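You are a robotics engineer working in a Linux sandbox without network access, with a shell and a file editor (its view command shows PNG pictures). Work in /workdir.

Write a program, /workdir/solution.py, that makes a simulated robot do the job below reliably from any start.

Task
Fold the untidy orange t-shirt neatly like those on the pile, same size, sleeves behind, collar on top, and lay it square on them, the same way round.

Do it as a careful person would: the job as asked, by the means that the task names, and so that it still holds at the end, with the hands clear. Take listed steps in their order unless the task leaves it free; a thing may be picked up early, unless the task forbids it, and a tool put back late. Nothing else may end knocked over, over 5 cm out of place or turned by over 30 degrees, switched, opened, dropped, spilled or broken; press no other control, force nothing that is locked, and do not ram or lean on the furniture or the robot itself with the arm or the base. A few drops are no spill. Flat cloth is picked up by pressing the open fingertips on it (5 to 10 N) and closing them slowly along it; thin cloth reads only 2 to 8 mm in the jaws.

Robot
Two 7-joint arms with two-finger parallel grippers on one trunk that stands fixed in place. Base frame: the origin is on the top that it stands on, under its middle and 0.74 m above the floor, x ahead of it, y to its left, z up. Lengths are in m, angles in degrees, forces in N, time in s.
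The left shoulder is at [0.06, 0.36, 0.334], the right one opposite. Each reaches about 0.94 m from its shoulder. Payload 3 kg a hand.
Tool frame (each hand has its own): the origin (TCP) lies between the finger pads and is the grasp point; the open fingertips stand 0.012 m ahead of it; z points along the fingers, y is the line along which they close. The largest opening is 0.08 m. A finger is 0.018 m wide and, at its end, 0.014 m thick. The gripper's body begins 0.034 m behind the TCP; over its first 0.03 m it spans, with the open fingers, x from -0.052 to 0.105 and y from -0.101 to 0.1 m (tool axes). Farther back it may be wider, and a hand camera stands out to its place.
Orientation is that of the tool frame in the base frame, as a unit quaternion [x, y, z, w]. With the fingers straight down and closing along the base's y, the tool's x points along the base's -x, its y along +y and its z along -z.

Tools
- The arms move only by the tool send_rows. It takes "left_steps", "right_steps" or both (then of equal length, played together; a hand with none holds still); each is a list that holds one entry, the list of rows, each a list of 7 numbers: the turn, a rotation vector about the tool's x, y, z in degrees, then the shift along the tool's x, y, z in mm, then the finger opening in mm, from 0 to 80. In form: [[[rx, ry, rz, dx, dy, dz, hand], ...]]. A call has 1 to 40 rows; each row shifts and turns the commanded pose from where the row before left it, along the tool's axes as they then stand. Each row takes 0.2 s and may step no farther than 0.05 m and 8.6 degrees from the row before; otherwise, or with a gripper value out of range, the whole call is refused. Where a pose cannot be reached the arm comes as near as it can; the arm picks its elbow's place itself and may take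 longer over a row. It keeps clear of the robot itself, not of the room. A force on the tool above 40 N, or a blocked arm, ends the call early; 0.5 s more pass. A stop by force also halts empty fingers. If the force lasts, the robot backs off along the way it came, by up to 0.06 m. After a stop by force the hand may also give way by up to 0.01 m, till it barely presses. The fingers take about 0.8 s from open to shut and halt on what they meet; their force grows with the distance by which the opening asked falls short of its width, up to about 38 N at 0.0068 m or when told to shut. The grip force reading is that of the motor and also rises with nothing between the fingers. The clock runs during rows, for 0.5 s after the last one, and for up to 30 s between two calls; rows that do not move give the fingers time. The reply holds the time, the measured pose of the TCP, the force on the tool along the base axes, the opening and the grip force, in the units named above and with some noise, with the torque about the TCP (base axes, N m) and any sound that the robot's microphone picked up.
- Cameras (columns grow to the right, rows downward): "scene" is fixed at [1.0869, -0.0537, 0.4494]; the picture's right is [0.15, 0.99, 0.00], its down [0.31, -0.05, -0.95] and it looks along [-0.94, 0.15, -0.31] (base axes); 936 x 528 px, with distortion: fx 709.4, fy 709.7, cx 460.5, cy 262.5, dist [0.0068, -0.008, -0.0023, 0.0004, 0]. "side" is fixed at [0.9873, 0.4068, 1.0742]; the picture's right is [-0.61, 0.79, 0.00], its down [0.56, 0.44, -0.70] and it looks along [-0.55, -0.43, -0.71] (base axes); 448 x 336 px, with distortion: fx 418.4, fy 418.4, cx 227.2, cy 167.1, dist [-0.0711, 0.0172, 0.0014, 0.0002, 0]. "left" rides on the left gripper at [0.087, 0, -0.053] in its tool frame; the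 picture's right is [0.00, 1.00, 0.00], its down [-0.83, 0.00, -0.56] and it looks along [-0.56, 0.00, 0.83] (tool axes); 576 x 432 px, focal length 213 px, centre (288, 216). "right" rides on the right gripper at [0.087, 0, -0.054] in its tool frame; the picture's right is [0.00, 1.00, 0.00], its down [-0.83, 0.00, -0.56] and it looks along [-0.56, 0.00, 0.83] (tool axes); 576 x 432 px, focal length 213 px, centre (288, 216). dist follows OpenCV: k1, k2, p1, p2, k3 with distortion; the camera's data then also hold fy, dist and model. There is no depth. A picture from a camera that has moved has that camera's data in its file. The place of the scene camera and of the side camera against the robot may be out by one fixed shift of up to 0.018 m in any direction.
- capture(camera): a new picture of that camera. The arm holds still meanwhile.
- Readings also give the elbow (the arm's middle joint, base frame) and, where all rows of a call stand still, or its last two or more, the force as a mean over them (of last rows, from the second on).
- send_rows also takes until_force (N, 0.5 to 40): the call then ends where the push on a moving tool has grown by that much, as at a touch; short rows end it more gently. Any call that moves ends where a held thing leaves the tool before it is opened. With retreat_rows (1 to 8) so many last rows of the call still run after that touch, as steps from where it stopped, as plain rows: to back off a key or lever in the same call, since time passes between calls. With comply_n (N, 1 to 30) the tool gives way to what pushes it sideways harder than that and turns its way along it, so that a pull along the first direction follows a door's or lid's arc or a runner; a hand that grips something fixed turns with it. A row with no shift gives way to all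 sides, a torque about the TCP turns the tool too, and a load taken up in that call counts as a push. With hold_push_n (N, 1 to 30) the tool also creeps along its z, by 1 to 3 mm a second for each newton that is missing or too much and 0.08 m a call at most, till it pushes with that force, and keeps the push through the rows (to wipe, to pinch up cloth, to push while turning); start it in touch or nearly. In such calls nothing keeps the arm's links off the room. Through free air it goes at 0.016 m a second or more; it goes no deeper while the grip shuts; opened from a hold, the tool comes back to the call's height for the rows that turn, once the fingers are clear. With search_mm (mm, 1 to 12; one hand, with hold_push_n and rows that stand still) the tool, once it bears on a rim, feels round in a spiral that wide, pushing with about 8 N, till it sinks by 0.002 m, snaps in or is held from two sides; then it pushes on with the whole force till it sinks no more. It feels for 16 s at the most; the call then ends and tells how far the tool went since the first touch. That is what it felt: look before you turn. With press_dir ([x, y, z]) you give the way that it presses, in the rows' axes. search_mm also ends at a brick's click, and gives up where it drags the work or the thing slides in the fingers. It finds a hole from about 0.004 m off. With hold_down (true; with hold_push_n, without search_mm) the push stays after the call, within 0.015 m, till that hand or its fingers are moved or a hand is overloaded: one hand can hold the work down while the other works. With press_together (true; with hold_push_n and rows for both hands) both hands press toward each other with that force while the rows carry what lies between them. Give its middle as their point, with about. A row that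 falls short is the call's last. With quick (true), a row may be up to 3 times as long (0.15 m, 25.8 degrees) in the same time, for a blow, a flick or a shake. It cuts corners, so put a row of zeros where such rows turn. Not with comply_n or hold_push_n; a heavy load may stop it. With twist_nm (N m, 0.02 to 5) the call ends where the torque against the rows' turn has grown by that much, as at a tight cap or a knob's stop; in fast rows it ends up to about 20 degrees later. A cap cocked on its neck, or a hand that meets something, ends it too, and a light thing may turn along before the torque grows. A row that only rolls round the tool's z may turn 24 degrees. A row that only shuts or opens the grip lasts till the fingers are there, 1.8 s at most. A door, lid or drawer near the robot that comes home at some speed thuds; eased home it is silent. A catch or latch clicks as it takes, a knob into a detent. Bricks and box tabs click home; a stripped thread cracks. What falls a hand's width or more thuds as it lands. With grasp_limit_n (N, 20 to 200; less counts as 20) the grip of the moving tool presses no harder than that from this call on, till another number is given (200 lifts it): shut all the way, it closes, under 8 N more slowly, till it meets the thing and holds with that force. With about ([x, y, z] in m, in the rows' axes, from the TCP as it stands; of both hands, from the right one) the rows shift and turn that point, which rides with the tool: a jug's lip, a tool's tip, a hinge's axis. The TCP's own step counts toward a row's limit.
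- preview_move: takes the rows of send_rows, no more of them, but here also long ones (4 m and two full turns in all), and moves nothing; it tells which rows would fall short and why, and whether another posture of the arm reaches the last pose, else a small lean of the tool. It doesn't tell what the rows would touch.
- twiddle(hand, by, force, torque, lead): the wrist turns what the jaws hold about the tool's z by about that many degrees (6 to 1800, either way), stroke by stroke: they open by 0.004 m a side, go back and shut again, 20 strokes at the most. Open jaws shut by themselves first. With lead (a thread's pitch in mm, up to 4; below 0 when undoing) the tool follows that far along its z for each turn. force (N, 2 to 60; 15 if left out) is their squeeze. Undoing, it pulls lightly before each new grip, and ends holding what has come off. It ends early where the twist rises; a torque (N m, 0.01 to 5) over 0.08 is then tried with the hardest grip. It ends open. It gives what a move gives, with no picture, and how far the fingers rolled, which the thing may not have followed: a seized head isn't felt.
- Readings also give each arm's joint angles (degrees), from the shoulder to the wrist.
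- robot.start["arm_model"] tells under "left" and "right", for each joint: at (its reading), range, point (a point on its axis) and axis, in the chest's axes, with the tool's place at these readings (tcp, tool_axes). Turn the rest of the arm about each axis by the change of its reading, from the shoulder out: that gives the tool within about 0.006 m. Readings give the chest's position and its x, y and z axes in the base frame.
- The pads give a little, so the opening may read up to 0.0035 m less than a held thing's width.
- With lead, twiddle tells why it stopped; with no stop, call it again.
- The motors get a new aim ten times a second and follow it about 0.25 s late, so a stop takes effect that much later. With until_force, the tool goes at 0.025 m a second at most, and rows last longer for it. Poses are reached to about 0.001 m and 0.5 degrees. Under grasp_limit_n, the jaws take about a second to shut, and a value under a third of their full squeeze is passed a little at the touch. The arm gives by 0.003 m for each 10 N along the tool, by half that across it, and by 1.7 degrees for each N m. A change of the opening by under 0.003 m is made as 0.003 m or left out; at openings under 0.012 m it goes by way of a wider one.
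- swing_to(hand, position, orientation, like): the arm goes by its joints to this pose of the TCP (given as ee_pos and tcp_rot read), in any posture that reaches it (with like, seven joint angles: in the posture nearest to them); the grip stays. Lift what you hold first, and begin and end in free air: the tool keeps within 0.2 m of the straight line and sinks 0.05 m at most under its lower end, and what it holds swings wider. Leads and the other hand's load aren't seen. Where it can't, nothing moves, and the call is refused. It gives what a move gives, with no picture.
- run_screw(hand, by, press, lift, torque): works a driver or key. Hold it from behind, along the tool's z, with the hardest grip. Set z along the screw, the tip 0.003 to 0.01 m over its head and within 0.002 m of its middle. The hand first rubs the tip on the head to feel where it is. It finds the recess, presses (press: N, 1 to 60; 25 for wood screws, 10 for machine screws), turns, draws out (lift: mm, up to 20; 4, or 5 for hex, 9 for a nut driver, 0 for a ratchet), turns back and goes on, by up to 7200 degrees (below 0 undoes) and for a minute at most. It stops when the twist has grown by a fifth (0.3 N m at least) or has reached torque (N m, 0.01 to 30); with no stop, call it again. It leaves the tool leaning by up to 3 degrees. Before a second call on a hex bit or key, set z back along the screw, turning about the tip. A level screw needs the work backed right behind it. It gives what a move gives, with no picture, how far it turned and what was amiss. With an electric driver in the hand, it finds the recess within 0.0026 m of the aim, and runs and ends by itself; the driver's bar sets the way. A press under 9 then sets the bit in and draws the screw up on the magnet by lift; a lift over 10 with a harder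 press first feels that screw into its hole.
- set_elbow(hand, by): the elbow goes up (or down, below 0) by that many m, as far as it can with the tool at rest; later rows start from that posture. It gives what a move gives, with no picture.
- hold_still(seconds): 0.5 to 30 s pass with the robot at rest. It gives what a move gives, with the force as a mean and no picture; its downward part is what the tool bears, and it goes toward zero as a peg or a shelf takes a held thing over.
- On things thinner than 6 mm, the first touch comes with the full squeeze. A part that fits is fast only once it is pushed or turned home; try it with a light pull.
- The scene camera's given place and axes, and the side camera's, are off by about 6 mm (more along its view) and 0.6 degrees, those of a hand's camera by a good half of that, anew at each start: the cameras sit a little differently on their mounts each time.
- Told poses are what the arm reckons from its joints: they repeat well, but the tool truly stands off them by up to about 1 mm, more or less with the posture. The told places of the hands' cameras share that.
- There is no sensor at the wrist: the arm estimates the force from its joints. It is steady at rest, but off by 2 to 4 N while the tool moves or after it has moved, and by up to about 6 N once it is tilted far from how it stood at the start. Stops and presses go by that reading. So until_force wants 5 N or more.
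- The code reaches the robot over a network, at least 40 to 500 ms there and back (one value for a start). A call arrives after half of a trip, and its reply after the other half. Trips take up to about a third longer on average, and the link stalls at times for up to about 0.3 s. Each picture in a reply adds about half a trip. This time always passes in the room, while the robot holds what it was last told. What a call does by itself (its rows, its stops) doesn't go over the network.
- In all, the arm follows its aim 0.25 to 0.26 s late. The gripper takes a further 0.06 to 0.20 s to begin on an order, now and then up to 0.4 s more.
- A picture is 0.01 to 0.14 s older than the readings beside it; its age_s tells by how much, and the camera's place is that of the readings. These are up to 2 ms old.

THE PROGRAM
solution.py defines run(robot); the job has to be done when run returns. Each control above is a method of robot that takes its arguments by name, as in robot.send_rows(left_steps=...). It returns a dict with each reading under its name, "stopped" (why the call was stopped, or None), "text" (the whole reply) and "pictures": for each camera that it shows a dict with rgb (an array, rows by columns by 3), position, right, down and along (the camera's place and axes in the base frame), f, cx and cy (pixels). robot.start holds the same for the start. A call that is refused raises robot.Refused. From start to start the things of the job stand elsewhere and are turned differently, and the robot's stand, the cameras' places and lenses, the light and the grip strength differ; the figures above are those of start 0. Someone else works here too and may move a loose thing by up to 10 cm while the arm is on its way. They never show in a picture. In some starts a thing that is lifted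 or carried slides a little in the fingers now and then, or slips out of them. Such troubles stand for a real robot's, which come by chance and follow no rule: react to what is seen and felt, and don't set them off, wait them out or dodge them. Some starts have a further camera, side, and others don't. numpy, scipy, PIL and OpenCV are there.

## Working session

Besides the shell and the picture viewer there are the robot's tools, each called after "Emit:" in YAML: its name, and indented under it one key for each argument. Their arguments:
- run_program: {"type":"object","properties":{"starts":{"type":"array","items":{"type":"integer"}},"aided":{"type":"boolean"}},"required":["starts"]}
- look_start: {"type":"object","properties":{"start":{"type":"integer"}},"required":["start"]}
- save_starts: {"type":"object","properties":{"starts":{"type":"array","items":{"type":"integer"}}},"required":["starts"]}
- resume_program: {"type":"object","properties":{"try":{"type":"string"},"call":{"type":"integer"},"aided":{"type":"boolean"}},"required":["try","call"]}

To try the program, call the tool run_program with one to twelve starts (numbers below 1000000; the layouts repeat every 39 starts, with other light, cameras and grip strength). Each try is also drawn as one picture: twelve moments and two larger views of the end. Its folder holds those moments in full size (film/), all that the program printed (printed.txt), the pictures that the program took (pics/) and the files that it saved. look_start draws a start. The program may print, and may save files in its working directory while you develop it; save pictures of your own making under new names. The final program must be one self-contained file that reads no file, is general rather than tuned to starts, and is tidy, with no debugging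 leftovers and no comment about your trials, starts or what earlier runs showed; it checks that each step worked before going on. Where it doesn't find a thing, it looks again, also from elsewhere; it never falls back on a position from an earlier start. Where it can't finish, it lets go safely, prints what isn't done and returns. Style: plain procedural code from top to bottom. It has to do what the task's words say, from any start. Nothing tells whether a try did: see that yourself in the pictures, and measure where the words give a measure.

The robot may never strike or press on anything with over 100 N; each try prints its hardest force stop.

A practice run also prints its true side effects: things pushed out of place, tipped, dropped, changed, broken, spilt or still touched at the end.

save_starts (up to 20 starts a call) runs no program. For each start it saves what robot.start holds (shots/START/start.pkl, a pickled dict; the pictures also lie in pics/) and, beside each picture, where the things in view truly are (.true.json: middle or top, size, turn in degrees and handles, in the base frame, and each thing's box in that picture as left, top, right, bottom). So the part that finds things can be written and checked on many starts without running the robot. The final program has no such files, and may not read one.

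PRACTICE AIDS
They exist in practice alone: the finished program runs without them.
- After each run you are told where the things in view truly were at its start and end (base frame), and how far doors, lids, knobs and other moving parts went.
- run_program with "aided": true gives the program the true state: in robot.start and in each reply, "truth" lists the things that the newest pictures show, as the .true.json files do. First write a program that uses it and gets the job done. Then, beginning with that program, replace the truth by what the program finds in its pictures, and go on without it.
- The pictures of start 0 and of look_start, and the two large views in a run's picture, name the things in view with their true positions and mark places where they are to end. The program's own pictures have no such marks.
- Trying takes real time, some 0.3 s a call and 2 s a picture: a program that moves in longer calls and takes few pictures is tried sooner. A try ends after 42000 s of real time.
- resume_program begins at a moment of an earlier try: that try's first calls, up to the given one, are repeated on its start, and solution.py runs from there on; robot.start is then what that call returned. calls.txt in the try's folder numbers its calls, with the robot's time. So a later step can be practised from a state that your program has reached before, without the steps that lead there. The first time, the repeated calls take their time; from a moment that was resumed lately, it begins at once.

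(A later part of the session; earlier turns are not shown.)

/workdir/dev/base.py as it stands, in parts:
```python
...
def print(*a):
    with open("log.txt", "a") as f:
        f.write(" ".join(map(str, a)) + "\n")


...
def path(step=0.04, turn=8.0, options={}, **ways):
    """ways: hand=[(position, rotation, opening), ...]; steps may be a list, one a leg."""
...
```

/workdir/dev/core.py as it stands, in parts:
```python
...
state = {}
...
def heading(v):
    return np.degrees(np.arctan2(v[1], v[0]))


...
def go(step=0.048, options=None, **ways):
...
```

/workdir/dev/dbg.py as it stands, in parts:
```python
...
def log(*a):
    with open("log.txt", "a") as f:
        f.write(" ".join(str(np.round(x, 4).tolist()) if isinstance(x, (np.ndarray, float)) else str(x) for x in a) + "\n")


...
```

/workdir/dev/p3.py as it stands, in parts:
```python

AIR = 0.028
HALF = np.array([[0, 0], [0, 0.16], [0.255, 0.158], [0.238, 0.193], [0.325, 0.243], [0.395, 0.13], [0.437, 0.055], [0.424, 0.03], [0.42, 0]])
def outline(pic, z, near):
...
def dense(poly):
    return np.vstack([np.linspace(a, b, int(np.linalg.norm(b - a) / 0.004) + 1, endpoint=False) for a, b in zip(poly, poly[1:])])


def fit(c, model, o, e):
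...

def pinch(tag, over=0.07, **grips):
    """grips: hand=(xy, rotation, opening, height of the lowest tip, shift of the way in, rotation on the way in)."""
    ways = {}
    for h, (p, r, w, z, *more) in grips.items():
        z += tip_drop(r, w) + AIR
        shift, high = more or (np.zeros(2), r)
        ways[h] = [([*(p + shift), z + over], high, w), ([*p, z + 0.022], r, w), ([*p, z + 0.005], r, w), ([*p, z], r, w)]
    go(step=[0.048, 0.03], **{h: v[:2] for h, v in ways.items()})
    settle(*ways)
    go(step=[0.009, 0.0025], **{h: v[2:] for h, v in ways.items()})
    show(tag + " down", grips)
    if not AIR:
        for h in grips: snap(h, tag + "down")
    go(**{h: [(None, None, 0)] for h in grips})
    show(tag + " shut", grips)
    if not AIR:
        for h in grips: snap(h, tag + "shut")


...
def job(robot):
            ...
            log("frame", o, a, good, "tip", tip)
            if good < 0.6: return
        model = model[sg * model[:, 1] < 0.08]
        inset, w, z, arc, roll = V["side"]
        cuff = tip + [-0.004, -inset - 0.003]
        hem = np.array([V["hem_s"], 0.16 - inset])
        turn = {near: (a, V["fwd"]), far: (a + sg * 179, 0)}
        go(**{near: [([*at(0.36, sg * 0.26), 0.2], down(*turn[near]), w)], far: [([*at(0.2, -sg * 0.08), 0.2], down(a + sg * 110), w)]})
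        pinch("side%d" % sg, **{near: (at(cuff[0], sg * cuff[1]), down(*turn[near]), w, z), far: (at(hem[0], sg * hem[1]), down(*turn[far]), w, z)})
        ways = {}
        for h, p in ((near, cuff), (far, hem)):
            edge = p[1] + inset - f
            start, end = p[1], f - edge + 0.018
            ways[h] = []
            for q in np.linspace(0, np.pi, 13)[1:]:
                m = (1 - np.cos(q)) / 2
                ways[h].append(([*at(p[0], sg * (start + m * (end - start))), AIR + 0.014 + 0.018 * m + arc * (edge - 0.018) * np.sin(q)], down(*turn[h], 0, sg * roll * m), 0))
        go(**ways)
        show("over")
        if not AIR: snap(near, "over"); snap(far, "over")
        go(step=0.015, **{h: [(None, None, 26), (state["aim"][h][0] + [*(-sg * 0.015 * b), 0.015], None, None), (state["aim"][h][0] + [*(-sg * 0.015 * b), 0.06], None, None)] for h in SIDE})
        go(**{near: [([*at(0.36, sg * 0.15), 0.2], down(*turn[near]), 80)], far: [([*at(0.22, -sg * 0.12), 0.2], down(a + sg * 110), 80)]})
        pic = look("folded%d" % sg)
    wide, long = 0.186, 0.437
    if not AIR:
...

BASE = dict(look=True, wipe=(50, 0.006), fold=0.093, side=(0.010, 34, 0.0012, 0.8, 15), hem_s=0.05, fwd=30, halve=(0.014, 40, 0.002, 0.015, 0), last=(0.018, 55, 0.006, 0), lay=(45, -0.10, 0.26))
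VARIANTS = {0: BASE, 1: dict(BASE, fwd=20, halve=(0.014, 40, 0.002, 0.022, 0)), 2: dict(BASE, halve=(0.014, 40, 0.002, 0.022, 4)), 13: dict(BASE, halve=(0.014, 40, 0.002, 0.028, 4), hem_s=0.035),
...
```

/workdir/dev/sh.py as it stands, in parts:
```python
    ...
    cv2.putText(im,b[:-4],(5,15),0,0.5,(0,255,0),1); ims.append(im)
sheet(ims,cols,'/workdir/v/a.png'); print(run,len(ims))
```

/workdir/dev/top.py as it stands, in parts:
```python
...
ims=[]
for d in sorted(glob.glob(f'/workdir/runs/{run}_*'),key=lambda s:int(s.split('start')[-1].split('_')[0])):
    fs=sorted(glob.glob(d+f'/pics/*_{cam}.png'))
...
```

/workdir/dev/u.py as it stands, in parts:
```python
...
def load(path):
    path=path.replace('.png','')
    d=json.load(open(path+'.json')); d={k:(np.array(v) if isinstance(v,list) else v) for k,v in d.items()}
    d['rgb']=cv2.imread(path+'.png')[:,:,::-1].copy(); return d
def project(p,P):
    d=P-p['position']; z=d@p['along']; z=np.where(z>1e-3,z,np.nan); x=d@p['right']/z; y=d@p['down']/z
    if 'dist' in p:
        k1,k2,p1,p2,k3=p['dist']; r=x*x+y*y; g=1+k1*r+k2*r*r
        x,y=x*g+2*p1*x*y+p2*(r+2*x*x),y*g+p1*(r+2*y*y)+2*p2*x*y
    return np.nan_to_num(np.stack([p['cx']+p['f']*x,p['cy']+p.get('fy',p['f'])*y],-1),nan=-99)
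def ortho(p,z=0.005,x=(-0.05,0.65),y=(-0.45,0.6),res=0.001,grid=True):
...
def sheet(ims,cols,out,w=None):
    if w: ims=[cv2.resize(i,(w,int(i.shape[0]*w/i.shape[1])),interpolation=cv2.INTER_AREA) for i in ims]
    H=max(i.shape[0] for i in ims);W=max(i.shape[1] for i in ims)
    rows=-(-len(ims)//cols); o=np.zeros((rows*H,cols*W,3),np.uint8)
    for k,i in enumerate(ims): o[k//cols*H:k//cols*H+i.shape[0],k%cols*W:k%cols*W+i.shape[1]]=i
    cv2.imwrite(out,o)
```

```bash
cd /workdir; cut -c1-200 runs/009_start0/log.txt | sed 's/ F \[[^]]*\]//; s/ e \[[^]]*\]//; s/ w [0-9.]* [0-9.]*//' | grep -v truth | awk '/shut/{skip=2;next} skip>0&&/^    /{skip--;next} {skip=0; printf "%s%s", (/^#/?"\n":" "), $0}' | tr -s ' '; for k in 1 2 27 16 18 21 35; do echo; echo == $k; grep -E "^yaw|reach|fall short|FAILED|done" runs/009_start$k/log.txt | cut -c1-220; grep -A2 -E "FAILED|done" runs/009_start$k/log.txt | tail -2| sed 's/ F \[[^]]*\]//';  grep "^#" runs/009_start$k/log.txt | tail -2 | head -1; done
```

```text
 0 {'look': True, 'wipe': (50, 0.006), 'fold': 0.093, 'side': (0.01, 34, 0.0012, 0.8, 15), 'hem_s': 0.05, 'fwd': 30, 'halve': (0.014, 40, 0.002, 0.015, 0), 'last': (0.018, 55, 0.006, 0), 'lay': (45, -0 yaw 20.0 tilt 23 0 0 0 every row is in reach
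# hem down t=8.6 real=23 r [0.2915, -0.0454, 0.0417] [35, 16, 13, 155, -22, 10, -26] l [0.2497, 0.2446, 0.044] [16, 4, 16, 171, -28, 28, -4]
# laid t=21.0 real=55 l [0.1446, 0.1463, 0.0519] [42, 2, 24, 171, 27, 29, -51] r [0.144, -0.1464, 0.0517] [32, 2, 33, 172, 27, 28, -50]
# off t=23.4 real=61 l [0.1961, 0.1462, 0.1216] [34, -9, 17, 164, 20, 53, -57] r [0.1949, -0.1466, 0.1214] [25, -10, 26, 164, 23, 54, -59]
# laid t=26.9 real=71 l [0.4697, 0.4202, 0.3307] [-3, -1, -4, 118, -4, 97, -6] r [0.4695, -0.0001, 0.3306] [13, 18, 25, 95, 13, 95, 36]
# wiped t=33.2 real=87 l [0.3914, 0.2514, 0.1101] [33, 0, -8, 156, -36, 40, -33] r [0.3915, -0.25, 0.1103] [17, 0, 7, 157, -37, 40, -34]
# wiped t=36.6 real=95 l [0.4692, 0.4206, 0.3307] [15, -1, -22, 118, -4, 97, -5] r [0.4692, -0.0, 0.3302] [23, 18, 13, 95, 15, 96, 34]
# side-1 down t=44.8 real=114 r [0.4378, -0.2304, 0.0437] [12, 23, 4, 135, 8, 51, 9] l [0.1672, -0.1495, 0.0407] [71, 28, 6, 132, -8, 21, -96]
# over t=49.1 real=124 l [0.1672, -0.0438, 0.0597] [71, 17, 4, 142, -9, 35, -96] r [0.4379, 0.0365, 0.0605] [22, 35, 17, 114, 25, 51, 15]
# folded-1 t=58.1 real=143 l [0.471, 0.4208, 0.3278] [13, -1, -19, 118, -4, 97, -6] r [0.4685, 0.0001, 0.3298] [21, 18, 15, 95, 15, 96, 35]
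# side1 down t=66.4 real=163 l [0.4376, 0.2304, 0.0438] [26, 24, -10, 134, 16, 52, 4] r [0.1685, 0.1501, 0.0417] [53, 30, 22, 130, -27, 24, -82]
# over t=70.7 real=172 l [0.4381, -0.0369, 0.0607] [36, 34, 3, 114, 34, 54, 9] r [0.1678, 0.0439, 0.0601] [47, 19, 27, 141, -22, 38, -87]
# folded1 t=80.0 real=192 l [0.468, 0.4199, 0.3286] [14, -2, -20, 119, -4, 96, -5] r [0.4718, 0.001, 0.3302] [14, 19, 24, 94, 13, 95, 36]
# halve down t=86.8 real=208 l [0.1311, 0.078, 0.0423] [71, 8, 1, 172, -12, 0, -6] r [0.1311, -0.077, 0.0418] [49, 10, 13, 168, -50, 3, 22]
# up t=91.7 real=219 l [0.3007, 0.0784, 0.1958] [43, -15, 5, 157, 10, 44, -49] r [0.2998, -0.0774, 0.1949] [10, -19, 40, 156, 24, 46, -60]
# over t=94.9 real=227 l [0.5039, 0.0772, 0.0701] [44, 23, -13, 138, -24, 7, -33] r [0.5039, -0.0789, 0.0691] [13, 24, 14, 134, -57, 15, -10]
# packet t=100.7 real=241 l [0.471, 0.4202, 0.3297] [18, -1, -24, 118, -4, 97, -6] r [0.52, -0.0, 0.249] [10, 32, 27, 89, 6, 90, 36]
# last down t=107.0 real=255 l [0.3451, 0.001, 0.0459] [51, 21, 0, 144, -1, 16, -38]
# carry t=111.3 real=264 l [0.42, 0.0796, 0.3203] [46, -15, -7, 137, -2, 58, -51]
# above t=116.1 real=275 l [0.2246, 0.4329, 0.3123] [21, -42, -31, 155, -17, 109, -84] r [0.4211, 0.0801, 0.1403] [10, 23, 40, 130, 94, 16, -135]
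# touch t=117.5 real=278 l [0.225, 0.4319, 0.2622] [21, -37, -34, 159, -19, 100, -84]
# half t=119.8 real=283 l [0.345, 0.433, 0.1816] [30, 0, -39, 144, -8, 81, -96]
# end t=121.9 real=288 l [0.4248, 0.4324, 0.1014] [27, 29, -35, 125, 7, 81, -106]
# done t=128.5 real=304 l [0.4348, 0.4316, 0.2718] [38, -5, -45, 130, -7, 87, -4] r [0.4211, 0.0796, 0.1403] [10, 23, 40, 130, 94, 16, -135]
== 1
yaw 20.0 tilt 22
0 0 0 every row is in reach
# done t=132.1 real=308 
    l [0.4313, 0.4327, 0.2705] e [-1.7, 0.7, 0.5] w 0.0801 0.2 [37, -5, -45, 130, -7, 87, -4]
    r [0.4211, 0.0808, 0.1386] e [1.1, 0.8, -1.4] w 0.0801 0.1 [10, 23, 41, 130, 93, 15, -134]
# end t=125.6 real=293 

== 2
yaw 20.0 tilt 26
0 0 0 every row is in reach
# done t=138.7 real=332 
    l [0.4329, 0.4315, 0.272] e [-0.1, -0.5, 2.0] w 0.08 0.0 [65, -13, -71, 130, -13, 88, 3]
    r [0.4202, 0.0812, 0.141] e [0.2, 1.2, 1.0] w 0.08 0.1 [9, 23, 42, 130, 93, 15, -135]
# end t=132.1 real=317 

== 27
yaw 20.0 tilt 36
0 0 0 every row is in reach
# done t=148.0 real=351 
    l [0.4326, 0.4329, 0.2715] e [-0.4, 0.9, 1.5] w 0.0801 0.1 [50, -7, -58, 130, -9, 88, -2]
    r [0.4206, 0.0792, 0.1399] e [0.6, -0.8, -0.1] w 0.0799 0.1 [16, 21, 34, 130, 94, 18, -133]
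# end t=141.2 real=336 

== 16
yaw 20.0 tilt 39
0 0 0 every row is in reach
# done t=128.2 real=307 
    l [0.3826, 0.482, 0.2702] e [-0.4, 0.0, 0.2] w 0.0799 0.0 [15, -12, -30, 138, -13, 86, -8]
    r [0.4204, 0.0803, 0.14] e [0.4, 0.3, 0.0] w 0.08 0.0 [24, 20, 26, 130, 95, 21, -133]
# end t=121.9 real=291 

== 18
yaw 9.9735 tilt 3
0 0 0 every row is in reach
# FAILED t=46.2 real=119 
    text: ["left hand out of reach, approached as far as the arm can: row 10 (row 10: the arm would meet the robot's body; short by 0.01 m and 0.0 degrees)"]
    raise Trouble(reply["stopped"] or "a pose is out of reach")
<run_path>.Trouble: a pose is out of reach
    l [0.1659, -0.208, 0.0989] e [0.0, 0.0, 0.0] w 0.0339 0.1 [54, 28, 25, 121, -21, 34, -85]
    r [0.4379, -0.2887, 0.0902] e [0.0, 0.0, 0.0] w 0.0345 0.0 [0, 15, 9, 138, 3, 57, 7]
# wiped t=39.5 real=103 

== 21
yaw 0.0 tilt 44
0 0 0 left hand would fall short: row 9, 10 (row 9: the arm would meet the robot's body; short by 0.006 m and 0.0 degrees; no clear posture reaches the last pose from here; it does with the tool turned by [
6 0 0 left hand would fall short: row 10 (row 10: the arm would meet the robot's body; short by 0.034 m and 0.0 degrees; no clear posture reaches the last pose from here; it does with the tool turned by [6.
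12 0 0 every row is in reach
# done t=140.9 real=339 
    l [0.384, 0.482, 0.269] e [1.0, 0.0, -1.0] w 0.0795 0.1 [33, -14, -47, 137, -16, 87, -4]
    r [0.4211, 0.0798, 0.1395] e [1.1, -0.2, -0.5] w 0.0798 0.0 [36, 18, 13, 130, 98, 25, -133]
# end t=134.3 real=325 

== 35
yaw 10.578 tilt 40
0 0 0 left hand would fall short: row 8, 9 (row 8: the arm would meet the robot's body; short by 0.003 m and 0.0 degrees; no clear posture reaches the last pose from here; it does with the tool turned by [6
6 0 0 every row is in reach
# done t=128.3 real=297 
    l [0.4338, 0.4331, 0.2702] e [0.8, 1.1, 0.2] w 0.08 0.1 [30, -4, -39, 130, -6, 87, -5]
    r [0.4208, 0.0808, 0.1381] e [0.8, 0.8, -1.9] w 0.08 0.0 [18, 21, 32, 130, 94, 19, -134]
# end t=122.1 real=282 
```

```bash
cd /workdir; python3 - <<'E'
s=open('dev/p3.py').read()
s=s.replace('AIR = 0.028','AIR = 0.0')
s=s.replace('def pinch(tag, over=0.07, **grips):','def pinch(tag, over=0.07, follow=None, **grips):')
s=s.replace('''    go(step=[0.009, 0.0025], **{h: v[2:] for h, v in ways.items()})
''','''    try:
        go(step=[0.009, 0.0025], **{h: v[2:] for h, v in ways.items()})
    except Trouble as t:
        log("TROUBLE", t)
        if "reach" in str(t): raise
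''')
s=s.replace('''    go(**{h: [(None, None, 0)] for h in grips})
''','''    try:
        if follow is None:
            go(**{h: [(None, None, 0)] for h in grips})
        else:
            go(**{h: [(state["aim"][h][0] + np.array([*follow, 0]) * grips[h][2] / 2000 * max(0, q - 0.2), None, max(0, grips[h][2] * (1 - q))) for q in (0.2, 0.4, 0.6, 0.8, 1.0, 1.2)] + [(None, None, 0)] for h in grips})
    except Trouble as t:
        log("TROUBLE", t)
        go(**{h: [(None, None, 0)] for h in grips})
''')
s=s.replace('''pinch("side%d" % sg, **''','''pinch("side%d" % sg, follow=-sg * b if V["follow"] else None, **''')
s=s.replace('''            start, end = p[1], f - edge + 0.018
''','''            took = inset + w / 2000 if V["follow"] else 0.018
            start, end = p[1] - (w / 2000 if V["follow"] else 0), f - edge + took * (0.7 if V["follow"] else 1)
''').replace("arc * (edge - 0.018) * np.sin(q)","arc * (edge - took) * np.sin(q)")
s=s[:s.index('BASE = dict')]+'''BASE = dict(look=True, follow=0, wipe=(50, 0.006), fold=0.091, side=(0.010, 34, 0.0012, 0.8, 15), hem_s=0.05, fwd=30, halve=(0.014, 40, 0.002, 0.018, 0), last=(0.018, 55, 0.007, 0), lay=(45, -0.10, 0.26))
VARIANTS = {0: BASE,
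    1: dict(BASE, wipe=(50, 0.004), side=(0.014, 40, 0.0012, 0.7, 0), last=(0.02, 60, 0.003, -7), lay=(45, -0.12, 0.25)),
    2: dict(BASE, wipe=(0, 0.005), follow=1, side=(0.006, 30, 0.001, 0.8, 15), halve=(0.010, 34, 0.0015, 0.018, 0), last=(0.015, 45, 0.004, -7)),
    4: dict(BASE, wipe=(50, 0.009), side=(0.008, 30, 0.0008, 0.9, 20), hem_s=0.03, last=(0.025, 70, 0.003, -6), lay=(55, -0.09, 0.27)),
    13: dict(BASE, wipe=(70, 0.006), follow=1, side=(0.008, 36, 0.0012, 0.8, 0), hem_s=0.03, halve=(0.018, 46, 0.002, 0.022, 0), last=(0.012, 50, 0.008, 0)),
    16: dict(BASE, wipe=(30, 0.006), side=(0.012, 44, 0.001, 0.8, 10), last=(0.02, 60, 0.003, -7)),
    21: dict(BASE, follow=1, side=(0.008, 34, 0.0012, 0.9, 15), last=(0.018, 55, 0.004, -6)),
    22: dict(BASE, wipe=(50, 0.004), side=(0.006, 30, 0.0012, 0.8, 15), hem_s=0.03, halve=(0.008, 36, 0.002, 0.018, 0), last=(0.03, 80, 0.003, -5), lay=(35, -0.12, 0.26)),
    27: dict(BASE, wipe=(50, 0.008), follow=1, side=(0.004, 30, 0.0015, 0.7, 15), halve=(0.014, 40, 0.003, 0.025, 0), last=(0.02, 60, 0.004, -6), lay=(45, -0.08, 0.27)),
    30: dict(BASE, wipe=(0, 0.007), side=(0.010, 34, 0.0016, 0.6, 20), hem_s=0.07, last=(0.015, 50, 0.003, -8), lay=(55, -0.11, 0.25)),
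    35: dict(BASE, follow=1, side=(0.010, 40, 0.001, 0.8, 20), hem_s=0.035, halve=(0.012, 40, 0.0015, 0.02, 0), last=(0.022, 64, 0.003, -6), lay=(45, -0.13, 0.24)),
    38: dict(BASE, wipe=(70, 0.005), side=(0.012, 36, 0.0012, 0.8, 15), hem_s=0.035, last=(0.018, 55, 0.003, -8))}
'''
open('dev/p3.py','w').write(s)
E
cat dev/core.py dev/dbg.py dev/p3.py > solution.py
# offline check of the picture code on run 007 pictures
cat > /tmp/t.py <<'E'
import sys;sys.path.insert(0,'/workdir/dev')
from u import *
exec(open('/workdir/solution.py').read())
whole = dense(HALF); whole = np.vstack([whole, whole * [1, -1]])
body = whole[(np.abs(whole[:, 1]) < 0.14) | (whole[:, 0] < 0.22)]
for f in ['0/pics/023','1/pics/023','11/pics/024','22/pics/025','28/pics/024']:
    c=outline(load('/workdir/keep/007_start'+f+'_left.png'),0.003,[0.33,0])
    o,e,g=fit(c,body,np.array([0.117,0]),np.array([1.,0])); b=np.array([-e[1],e[0]])
    print(o.round(4),heading(e).round(1),round(g,2),[ (lambda q:q[np.argmax(q@[0.1,1])].round(3))(np.c_[(c-o)@e,sg*(c-o)@b]) for sg in (1,-1)])
for k in [0,1,2,27,16,18,21,35]:
    c=outline(load(glob.glob(f'/workdir/runs/009_start{k}/s02*.png')[0]),0.008,[0.3,0]); print(k,c.mean(0).round(3),len(c),end='; ')
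E
python3 /tmp/t.py; sed 's/^AIR = 0.0$/AIR = 1e-6/' -i solution.py; python3 dev/fake.py 2 | head -1; cat dev/core.py dev/dbg.py dev/p3.py > solution.py
```

```text
[ 0.1186 -0.0029] 1.3 0.84 [array([0.35 , 0.197]), array([0.358, 0.202])]
[ 0.1062 -0.0092] 1.7 0.92 [array([0.356, 0.207]), array([0.36 , 0.214])]
[ 0.107  -0.0039] 1.9 0.96 [array([0.343, 0.215]), array([0.356, 0.209])]
[ 0.112  -0.0021] 1.0 0.92 [array([0.33 , 0.244]), array([0.358, 0.211])]
[ 0.1084 -0.0088] 1.1 0.95 [array([0.352, 0.209]), array([0.364, 0.198])]
0 [0.284 0.01 ] 1073; 1 [0.285 0.001] 1066; 2 [ 0.22  -0.005] 1102; 27 [0.245 0.018] 1052; 16 [0.227 0.065] 1116; 18 [ 0.284 -0.108] 1059; 21 [0.199 0.031] 1120; 35 [0.193 0.009] 1061; ok 121.50000000000003
```

Emit:
run_program:
  starts: [0,1,2,4,13,16,21,22,27,30,35,38]
  aided: true

```text
start 0: the program ran to its end; ended at 146 s after 90 calls; force stops 0; side effects: none; picture: runs/010_start0/film.png
truly, at the start (base frame, m): orange t-shirt middle [0.304, -0.005, 0.006], its own corners (two of the hem, then the upper outer ends) [[0.279, -0.062, 0.013], [0.243, 0.258, 0.013], [0.282, -0.024, 0.017], [0.384, -0.023, 0.021]], the middle of its top edge [0.242, -0.182, 0.002], 60% lying open; folded orange t-shirt middle [0.323, 0.432, 0.052], turned 90.0 degrees; folded orange t-shirt middle [0.31, 0.433, 0.031], turned 91.0 degrees; folded orange t-shirt middle [0.319, 0.43, 0.01], turned 89.0 degrees
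truly, at the end (base frame, m): orange t-shirt middle [0.34, 0.432, 0.079], its own corners (two of the hem, then the upper outer ends) [[0.236, 0.414, 0.067], [0.25, 0.464, 0.078], [0.325, 0.349, 0.073], [0.319, 0.473, 0.087]], the middle of its top edge [0.226, 0.439, 0.064], 22% lying open; folded orange t-shirt middle [0.323, 0.432, 0.052], turned 90.0 degrees; folded orange t-shirt middle [0.31, 0.433, 0.031], turned 91.0 degrees; folded orange t-shirt middle [0.319, 0.43, 0.01], turned 89.0 degrees

start 1: the program ran to its end; ended at 45 s after 20 calls; force stops 0; side effects: none; picture: runs/010_start1/film.png
truly, at the start (base frame, m): orange t-shirt middle [0.314, -0.012, 0.006], its own corners (two of the hem, then the upper outer ends) [[0.293, -0.071, 0.013], [0.231, 0.245, 0.013], [0.293, -0.032, 0.017], [0.395, -0.023, 0.021]], the middle of its top edge [0.266, -0.193, 0.002], 60% lying open; folded orange t-shirt middle [0.323, 0.432, 0.052], turned 90.0 degrees; folded orange t-shirt middle [0.31, 0.433, 0.031], turned 91.0 degrees; folded orange t-shirt middle [0.319, 0.43, 0.01], turned 89.0 degrees
truly, at the end (base frame, m): orange t-shirt middle [0.341, -0.092, 0.003], its own corners (two of the hem, then the upper outer ends) [[0.087, -0.191, 0.011], [0.16, 0.117, 0.008], [0.495, 0.125, 0.006], [0.396, -0.358, 0.009]], the middle of its top edge [0.535, -0.136, 0.001], 100% lying open; folded orange t-shirt middle [0.323, 0.432, 0.052], turned 90.0 degrees; folded orange t-shirt middle [0.31, 0.433, 0.031], turned 91.0 degrees; folded orange t-shirt middle [0.319, 0.43, 0.01], turned 89.0 degrees

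start 2: the program ran to its end; ended at 163 s after 90 calls; force stops 0; side effects: none; picture: runs/010_start2/film.png
truly, at the start (base frame, m): orange t-shirt middle [0.229, -0.015, 0.006], its own corners (two of the hem, then the upper outer ends) [[0.19, -0.063, 0.013], [0.24, 0.255, 0.013], [0.203, -0.027, 0.017], [0.302, -0.053, 0.021]], the middle of its top edge [0.122, -0.169, 0.002], 60% lying open; folded orange t-shirt middle [0.323, 0.432, 0.052], turned 90.0 degrees; folded orange t-shirt middle [0.31, 0.433, 0.031], turned 91.0 degrees; folded orange t-shirt middle [0.319, 0.43, 0.01], turned 89.0 degrees
truly, at the end (base frame, m): orange t-shirt middle [0.33, 0.431, 0.079], its own corners (two of the hem, then the upper outer ends) [[0.229, 0.371, 0.067], [0.242, 0.446, 0.068], [0.309, 0.353, 0.082], [0.289, 0.496, 0.083]], the middle of its top edge [0.214, 0.44, 0.064], 24% lying open; folded orange t-shirt middle [0.323, 0.432, 0.052], turned 90.0 degrees; folded orange t-shirt middle [0.31, 0.433, 0.031], turned 91.0 degrees; folded orange t-shirt middle [0.319, 0.43, 0.01], turned 89.0 degrees

start 4: the program ran to its end; ended at 91 s after 51 calls; force stops 0; side effects: none; picture: runs/010_start4/film.png
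truly, at the start (base frame, m): orange t-shirt middle [0.321, -0.04, 0.006], its own corners (two of the hem, then the upper outer ends) [[0.3, -0.099, 0.013], [0.237, 0.217, 0.013], [0.3, -0.061, 0.017], [0.402, -0.051, 0.021]], the middle of its top edge [0.274, -0.222, 0.002], 60% lying open; folded orange t-shirt middle [0.323, 0.432, 0.052], turned 90.0 degrees; folded orange t-shirt middle [0.31, 0.433, 0.031], turned 91.0 degrees; folded orange t-shirt middle [0.319, 0.43, 0.01], turned 89.0 degrees
truly, at the end (base frame, m): orange t-shirt middle [0.334, 0.006, 0.009], its own corners (two of the hem, then the upper outer ends) [[0.113, -0.015, 0.028], [0.116, 0.006, 0.022], [0.475, 0.016, 0.021], [0.431, 0.046, 0.017]], the middle of its top edge [0.533, 0.012, 0.002], 44% lying open; folded orange t-shirt middle [0.323, 0.432, 0.052], turned 90.0 degrees; folded orange t-shirt middle [0.31, 0.433, 0.031], turned 91.0 degrees; folded orange t-shirt middle [0.319, 0.43, 0.01], turned 89.0 degrees

start 13: the program ran to its end; ended at 136 s after 90 calls; force stops 0; side effects: none; picture: runs/010_start13/film.png
truly, at the start (base frame, m): orange t-shirt middle [0.221, -0.02, 0.006], its own corners (two of the hem, then the upper outer ends) [[0.176, -0.062, 0.013], [0.268, 0.246, 0.013], [0.194, -0.028, 0.017], [0.288, -0.067, 0.021]], the middle of its top edge [0.095, -0.158, 0.002], 60% lying open; folded orange t-shirt middle [0.323, 0.432, 0.052], turned 90.0 degrees; folded orange t-shirt middle [0.31, 0.433, 0.031], turned 91.0 degrees; folded orange t-shirt middle [0.319, 0.43, 0.01], turned 89.0 degrees
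truly, at the end (base frame, m): orange t-shirt middle [0.308, 0.433, 0.088], its own corners (two of the hem, then the upper outer ends) [[0.269, 0.38, 0.064], [0.254, 0.454, 0.069], [0.267, 0.387, 0.094], [0.266, 0.476, 0.079]], the middle of its top edge [0.222, 0.416, 0.065], 20% lying open; folded orange t-shirt middle [0.321, 0.432, 0.052], turned 91.0 degrees; folded orange t-shirt middle [0.31, 0.433, 0.031], turned 91.0 degrees; folded orange t-shirt middle [0.319, 0.43, 0.01], turned 89.0 degrees

start 16: the program ran to its end; ended at 131 s after 90 calls; force stops 0; side effects: none; picture: runs/010_start16/film.png
truly, at the start (base frame, m): orange t-shirt middle [0.239, 0.05, 0.006], its own corners (two of the hem, then the upper outer ends) [[0.203, -0.001, 0.013], [0.232, 0.32, 0.013], [0.214, 0.036, 0.017], [0.315, 0.017, 0.021]], the middle of its top edge [0.144, -0.111, 0.002], 60% lying open; folded orange t-shirt middle [0.273, 0.482, 0.052], turned 90.0 degrees; folded orange t-shirt middle [0.26, 0.483, 0.031], turned 91.0 degrees; folded orange t-shirt middle [0.269, 0.48, 0.01], turned 89.0 degrees
truly, at the end (base frame, m): orange t-shirt middle [0.265, 0.474, 0.075], its own corners (two of the hem, then the upper outer ends) [[0.189, 0.477, 0.064], [0.222, 0.51, 0.087], [0.263, 0.558, 0.066], [0.264, 0.374, 0.001]], the middle of its top edge [0.172, 0.521, 0.072], 29% lying open; folded orange t-shirt middle [0.269, 0.482, 0.052], turned 90.0 degrees; folded orange t-shirt middle [0.257, 0.484, 0.031], turned 90.0 degrees; folded orange t-shirt middle [0.264, 0.481, 0.01], turned 88.0 degrees
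  return _methods._mean(a, axis=axis, dtype=dtype,
  ret = ret.dtype.type(ret / rcount)

start 21: the program ran to its end; ended at 155 s after 93 calls; force stops 1, the hardest at 40 N; side effects: none; picture: runs/010_start21/film.png
truly, at the start (base frame, m): orange t-shirt middle [0.225, 0.024, 0.006], its own corners (two of the hem, then the upper outer ends) [[0.222, -0.038, 0.013], [0.073, 0.247, 0.013], [0.211, -0.001, 0.017], [0.306, 0.037, 0.021]], the middle of its top edge [0.231, -0.163, 0.002], 60% lying open; folded orange t-shirt middle [0.273, 0.482, 0.052], turned 90.0 degrees; folded orange t-shirt middle [0.26, 0.483, 0.031], turned 91.0 degrees; folded orange t-shirt middle [0.269, 0.48, 0.01], turned 89.0 degrees
truly, at the end (base frame, m): orange t-shirt middle [0.261, 0.483, 0.084], its own corners (two of the hem, then the upper outer ends) [[0.211, 0.463, 0.064], [0.205, 0.517, 0.064], [0.181, 0.464, 0.079], [0.283, 0.446, 0.078]], the middle of its top edge [0.151, 0.483, 0.065], 25% lying open; folded orange t-shirt middle [0.272, 0.483, 0.052], turned 90.0 degrees; folded orange t-shirt middle [0.259, 0.483, 0.031], turned 91.0 degrees; folded orange t-shirt middle [0.268, 0.48, 0.01], turned 89.0 degrees

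start 22: the program ran to its end; ended at 109 s after 51 calls; force stops 0; side effects: none; picture: runs/010_start22/film.png
truly, at the start (base frame, m): orange t-shirt middle [0.275, -0.073, 0.006], its own corners (two of the hem, then the upper outer ends) [[0.265, -0.134, 0.013], [0.148, 0.166, 0.013], [0.258, -0.096, 0.017], [0.357, -0.069, 0.021]], the middle of its top edge [0.261, -0.26, 0.002], 60% lying open; folded orange t-shirt middle [0.323, 0.382, 0.052], turned 90.0 degrees; folded orange t-shirt middle [0.31, 0.383, 0.031], turned 91.0 degrees; folded orange t-shirt middle [0.319, 0.38, 0.01], turned 89.0 degrees
truly, at the end (base frame, m): orange t-shirt middle [0.325, -0.018, 0.008], its own corners (two of the hem, then the upper outer ends) [[0.099, -0.034, 0.019], [0.104, 0.005, 0.022], [0.412, -0.097, 0.027], [0.418, 0.016, 0.013]], the middle of its top edge [0.524, -0.008, 0.002], 43% lying open; folded orange t-shirt middle [0.322, 0.381, 0.052], turned 91.0 degrees; folded orange t-shirt middle [0.31, 0.383, 0.031], turned 91.0 degrees; folded orange t-shirt middle [0.319, 0.38, 0.01], turned 89.0 degrees

start 27: the program ran to its end; ended at 184 s after 90 calls; force stops 0; side effects: none; picture: runs/010_start27/film.png
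truly, at the start (base frame, m): orange t-shirt middle [0.266, 0.005, 0.006], its own corners (two of the hem, then the upper outer ends) [[0.252, -0.055, 0.013], [0.157, 0.252, 0.013], [0.248, -0.017, 0.017], [0.349, 0.003, 0.021]], the middle of its top edge [0.238, -0.18, 0.002], 60% lying open; folded orange t-shirt middle [0.323, 0.432, 0.052], turned 90.0 degrees; folded orange t-shirt middle [0.31, 0.433, 0.031], turned 91.0 degrees; folded orange t-shirt middle [0.319, 0.43, 0.01], turned 89.0 degrees
truly, at the end (base frame, m): orange t-shirt middle [0.353, 0.431, 0.081], its own corners (two of the hem, then the upper outer ends) [[0.239, 0.416, 0.079], [0.255, 0.456, 0.088], [0.349, 0.362, 0.069], [0.334, 0.476, 0.079]], the middle of its top edge [0.241, 0.439, 0.079], 22% lying open; folded orange t-shirt middle [0.321, 0.432, 0.052], turned 91.0 degrees; folded orange t-shirt middle [0.31, 0.433, 0.031], turned 91.0 degrees; folded orange t-shirt middle [0.319, 0.43, 0.01], turned 89.0 degrees

start 30: the program ran to its end; ended at 89 s after 52 calls; force stops 0; side effects: none; picture: runs/010_start30/film.png
truly, at the start (base frame, m): orange t-shirt middle [0.326, 0.023, 0.006], its own corners (two of the hem, then the upper outer ends) [[0.301, -0.034, 0.013], [0.265, 0.286, 0.013], [0.304, 0.004, 0.017], [0.406, 0.005, 0.021]], the middle of its top edge [0.264, -0.154, 0.002], 60% lying open; folded orange t-shirt middle [0.323, 0.432, 0.052], turned 90.0 degrees; folded orange t-shirt middle [0.31, 0.433, 0.031], turned 91.0 degrees; folded orange t-shirt middle [0.319, 0.43, 0.01], turned 89.0 degrees
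truly, at the end (base frame, m): orange t-shirt middle [0.337, 0.011, 0.008], its own corners (two of the hem, then the upper outer ends) [[0.115, -0.019, 0.015], [0.114, -0.004, 0.021], [0.469, 0.06, 0.018], [0.443, 0.062, 0.016]], the middle of its top edge [0.533, 0.033, 0.002], 47% lying open; folding chart middle [-0.11, 0.1, 0.098], turned 90.0 degrees; folded orange t-shirt middle [0.319, 0.43, 0.01], turned 89.0 degrees; folded orange t-shirt middle [0.323, 0.432, 0.052], turned 90.0 degrees

start 35: the program ran to its end; ended at 40 s after 21 calls; force stops 0; side effects: none; picture: runs/010_start35/film.png
truly, at the start (base frame, m): orange t-shirt middle [0.22, -0.003, 0.006], its own corners (two of the hem, then the upper outer ends) [[0.205, -0.063, 0.013], [0.115, 0.246, 0.013], [0.201, -0.024, 0.017], [0.302, -0.006, 0.021]], the middle of its top edge [0.189, -0.187, 0.002], 61% lying open; folded orange t-shirt middle [0.323, 0.432, 0.052], turned 90.0 degrees; folded orange t-shirt middle [0.31, 0.433, 0.031], turned 91.0 degrees; folded orange t-shirt middle [0.319, 0.43, 0.01], turned 89.0 degrees
truly, at the end (base frame, m): orange t-shirt middle [0.346, 0.089, 0.003], its own corners (two of the hem, then the upper outer ends) [[0.179, -0.132, 0.008], [0.095, 0.165, 0.011], [0.416, 0.323, 0.005], [0.518, -0.107, 0.012]], the middle of its top edge [0.532, 0.155, 0.002], 96% lying open; folded orange t-shirt middle [0.323, 0.432, 0.052], turned 90.0 degrees; folded orange t-shirt middle [0.31, 0.433, 0.031], turned 91.0 degrees; folded orange t-shirt middle [0.319, 0.43, 0.01], turned 89.0 degrees

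start 38: the program ran to its end; ended at 42 s after 20 calls; force stops 0; side effects: none; picture: runs/010_start38/film.png
truly, at the start (base frame, m): orange t-shirt middle [0.215, 0.008, 0.006], its own corners (two of the hem, then the upper outer ends) [[0.179, -0.042, 0.013], [0.211, 0.278, 0.013], [0.19, -0.005, 0.017], [0.29, -0.026, 0.021]], the middle of its top edge [0.118, -0.152, 0.002], 60% lying open; folded orange t-shirt middle [0.323, 0.432, 0.052], turned 90.0 degrees; folded orange t-shirt middle [0.31, 0.433, 0.031], turned 91.0 degrees; folded orange t-shirt middle [0.319, 0.43, 0.01], turned 89.0 degrees
truly, at the end (base frame, m): orange t-shirt middle [0.337, 0.103, 0.004], its own corners (two of the hem, then the upper outer ends) [[0.182, -0.124, 0.006], [0.084, 0.166, 0.008], [0.408, 0.319, 0.005], [0.515, -0.086, 0.012]], the middle of its top edge [0.517, 0.178, 0.002], 92% lying open; folded orange t-shirt middle [0.323, 0.432, 0.052], turned 90.0 degrees; folded orange t-shirt middle [0.31, 0.433, 0.031], turned 91.0 degrees; folded orange t-shirt middle [0.319, 0.43, 0.01], turned 89.0 degrees
```

```bash
cd /workdir; ls runs/010_start0 | head -70 | tr '\n' ' '; cat > dev/s.py <<'E'
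# s.py RUN starts regex cols width [ortho x0 x1 y0 y1 z]  -> v/a.png
import sys;sys.path.insert(0,'/workdir/dev')
from u import *
import re
run,starts,pat,cols,w=sys.argv[1],sys.argv[2],sys.argv[3],int(sys.argv[4]),int(sys.argv[5])
b=list(map(float,sys.argv[6:]))
ds=sorted(glob.glob(f'/workdir/runs/{run}_*'),key=lambda s:int(re.search(r'start(\d+)',s).group(1)))
ims=[]
for d in ds:
    k=re.search(r'start(\d+)',d).group(1)
    if starts!='-' and k not in starts.split(','): continue
    for f in sorted(glob.glob(d+'/s[0-9]*.png')):
        n=os.path.basename(f)[:-4]
        if not re.search(pat,n): continue
        if len(b)==5: im=ortho(load(f),b[4],b[0:2],b[2:4],(b[3]-b[2])/w)
        elif len(b)==4:
            p=load(f); c=project(p,np.array(b[:3])); r=p['f']*b[3]/((np.array(b[:3])-p['position'])@p['along']); s=w/(2*r)
            im=cv2.warpAffine(p['rgb'][:,:,::-1],np.array([[s,0,w/2-s*c[0]],[0,s,w*3/8-s*c[1]]]),(w,w*3//4),flags=cv2.INTER_CUBIC)
        else:
            im=cv2.imread(f); im=cv2.resize(im,(w,w*im.shape[0]//im.shape[1]),interpolation=cv2.INTER_AREA)
        cv2.putText(im,k+' '+n[1:],(25,30),0,0.5,(0,255,0),1); ims.append(im)
sheet(ims,cols,'/workdir/v/a.png'); print(len(ims))
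E
python3 dev/s.py 010 - 'laid|wiped' 6 290 0.04 0.58 -0.33 0.33 0.003
```

```text
calls.txt film film.png log.txt pics printed.txt s01_first_left.json s01_first_left.png s02_first_right.json s02_first_right.png s03_hemdown_right.json s03_hemdown_right.png s04_hemdown_left.json s04_hemdown_left.png s05_hemshut_right.json s05_hemshut_right.png s06_hemshut_left.json s06_hemshut_left.png s07_laid_right.json s07_laid_right.png s08_wiped_right.json s08_wiped_right.png s09_side-1down_right.json s09_side-1down_right.png s10_side-1down_left.json s10_side-1down_left.png s11_side-1shut_right.json s11_side-1shut_right.png s12_side-1shut_left.json s12_side-1shut_left.png s13_over_right.json s13_over_right.png s14_over_left.json s14_over_left.png s15_folded-1_right.json s15_folded-1_right.png s16_side1down_left.json s16_side1down_left.png s17_side1down_right.json s17_side1down_right.png s18_side1shut_left.json s18_side1shut_left.png s19_side1shut_right.json s19_side1shut_right.png s20_over_left.json s20_over_left.png s21_over_right.json s21_over_right.png s22_folded1_right.json s22_folded1_right.png s23_strip_scene.json s23_strip_scene.png s24_halvedown_left.json s24_halvedown_left.png s25_halvedown_right.json s25_halvedown_right.png s26_halveshut_left.json s26_halveshut_left.png s27_halveshut_right.json s27_halveshut_right.png s28_up_scene.json s28_up_scene.png s29_over_left.json s29_over_left.png s30_over_scene.json s30_over_scene.png s31_packet_right.json s31_packet_right.png s32_packet_scene.json s32_packet_scene.png 24
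```

View /workdir/v/a.png

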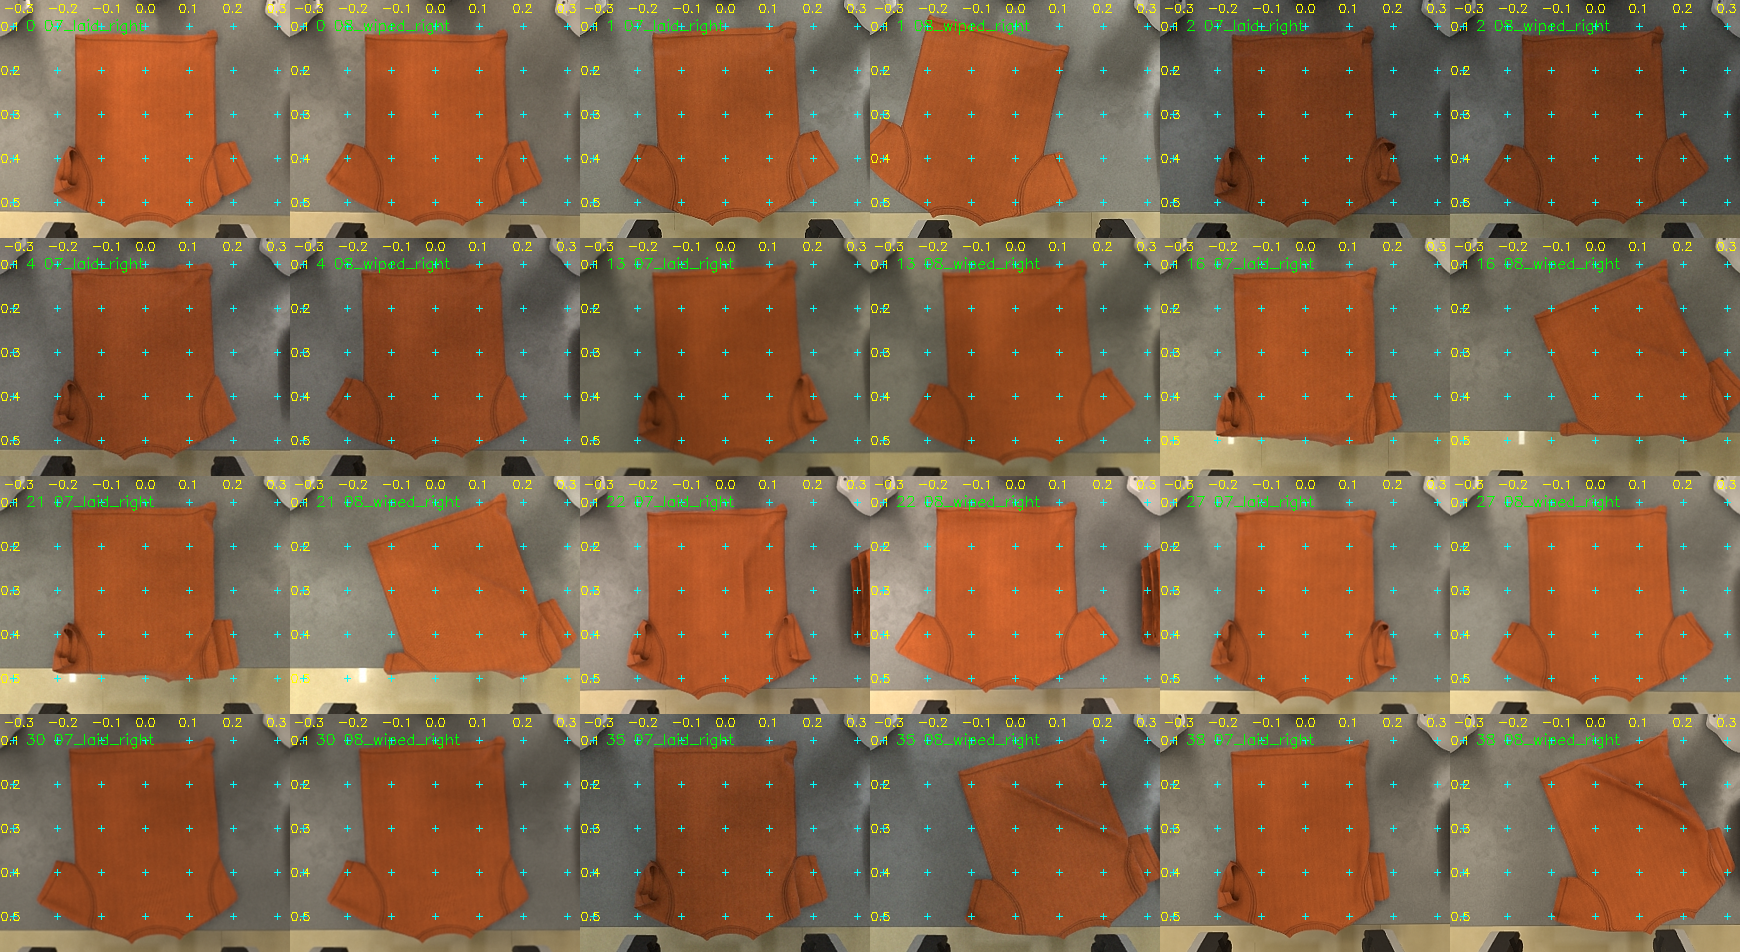

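View /workdir/runs/010_start0/film.png

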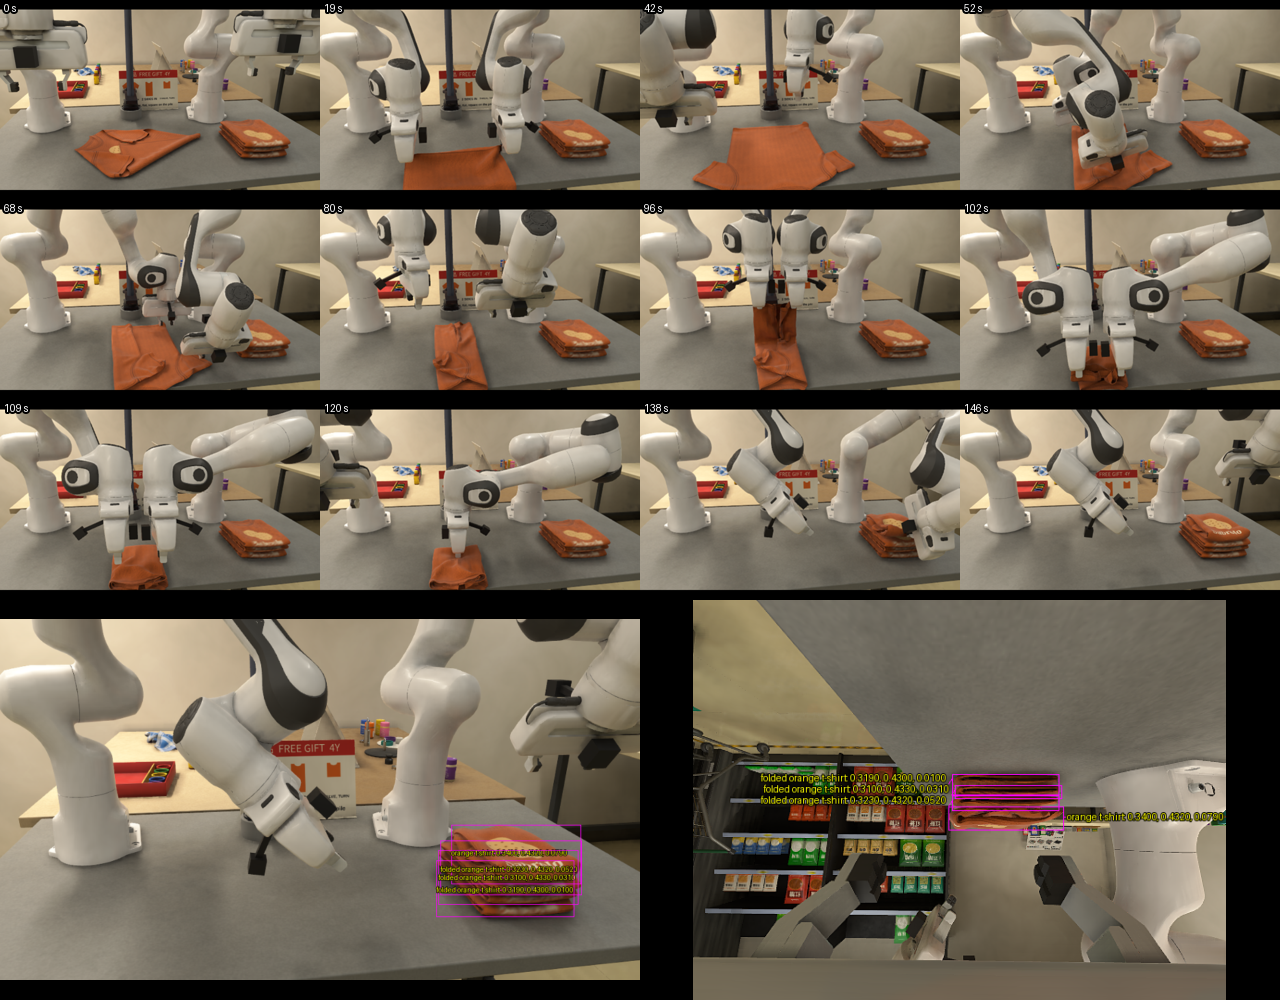

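```bash
cd /workdir; mkdir -p keep; for d in runs/010_*; do mkdir -p keep/$(basename $d); cp $d/s*_*.* $d/log.txt keep/$(basename $d)/; done; python3 dev/s.py 010 0,2,4,13,22,27,30,21 'folded|packet_right' 6 300 0.06 0.58 -0.26 0.26 0.008; cp v/a.png v/b.png; python3 dev/s.py 010 0,2,13,27,21,16 'done_left|free_right' 4 450
```

```text
21
12
```

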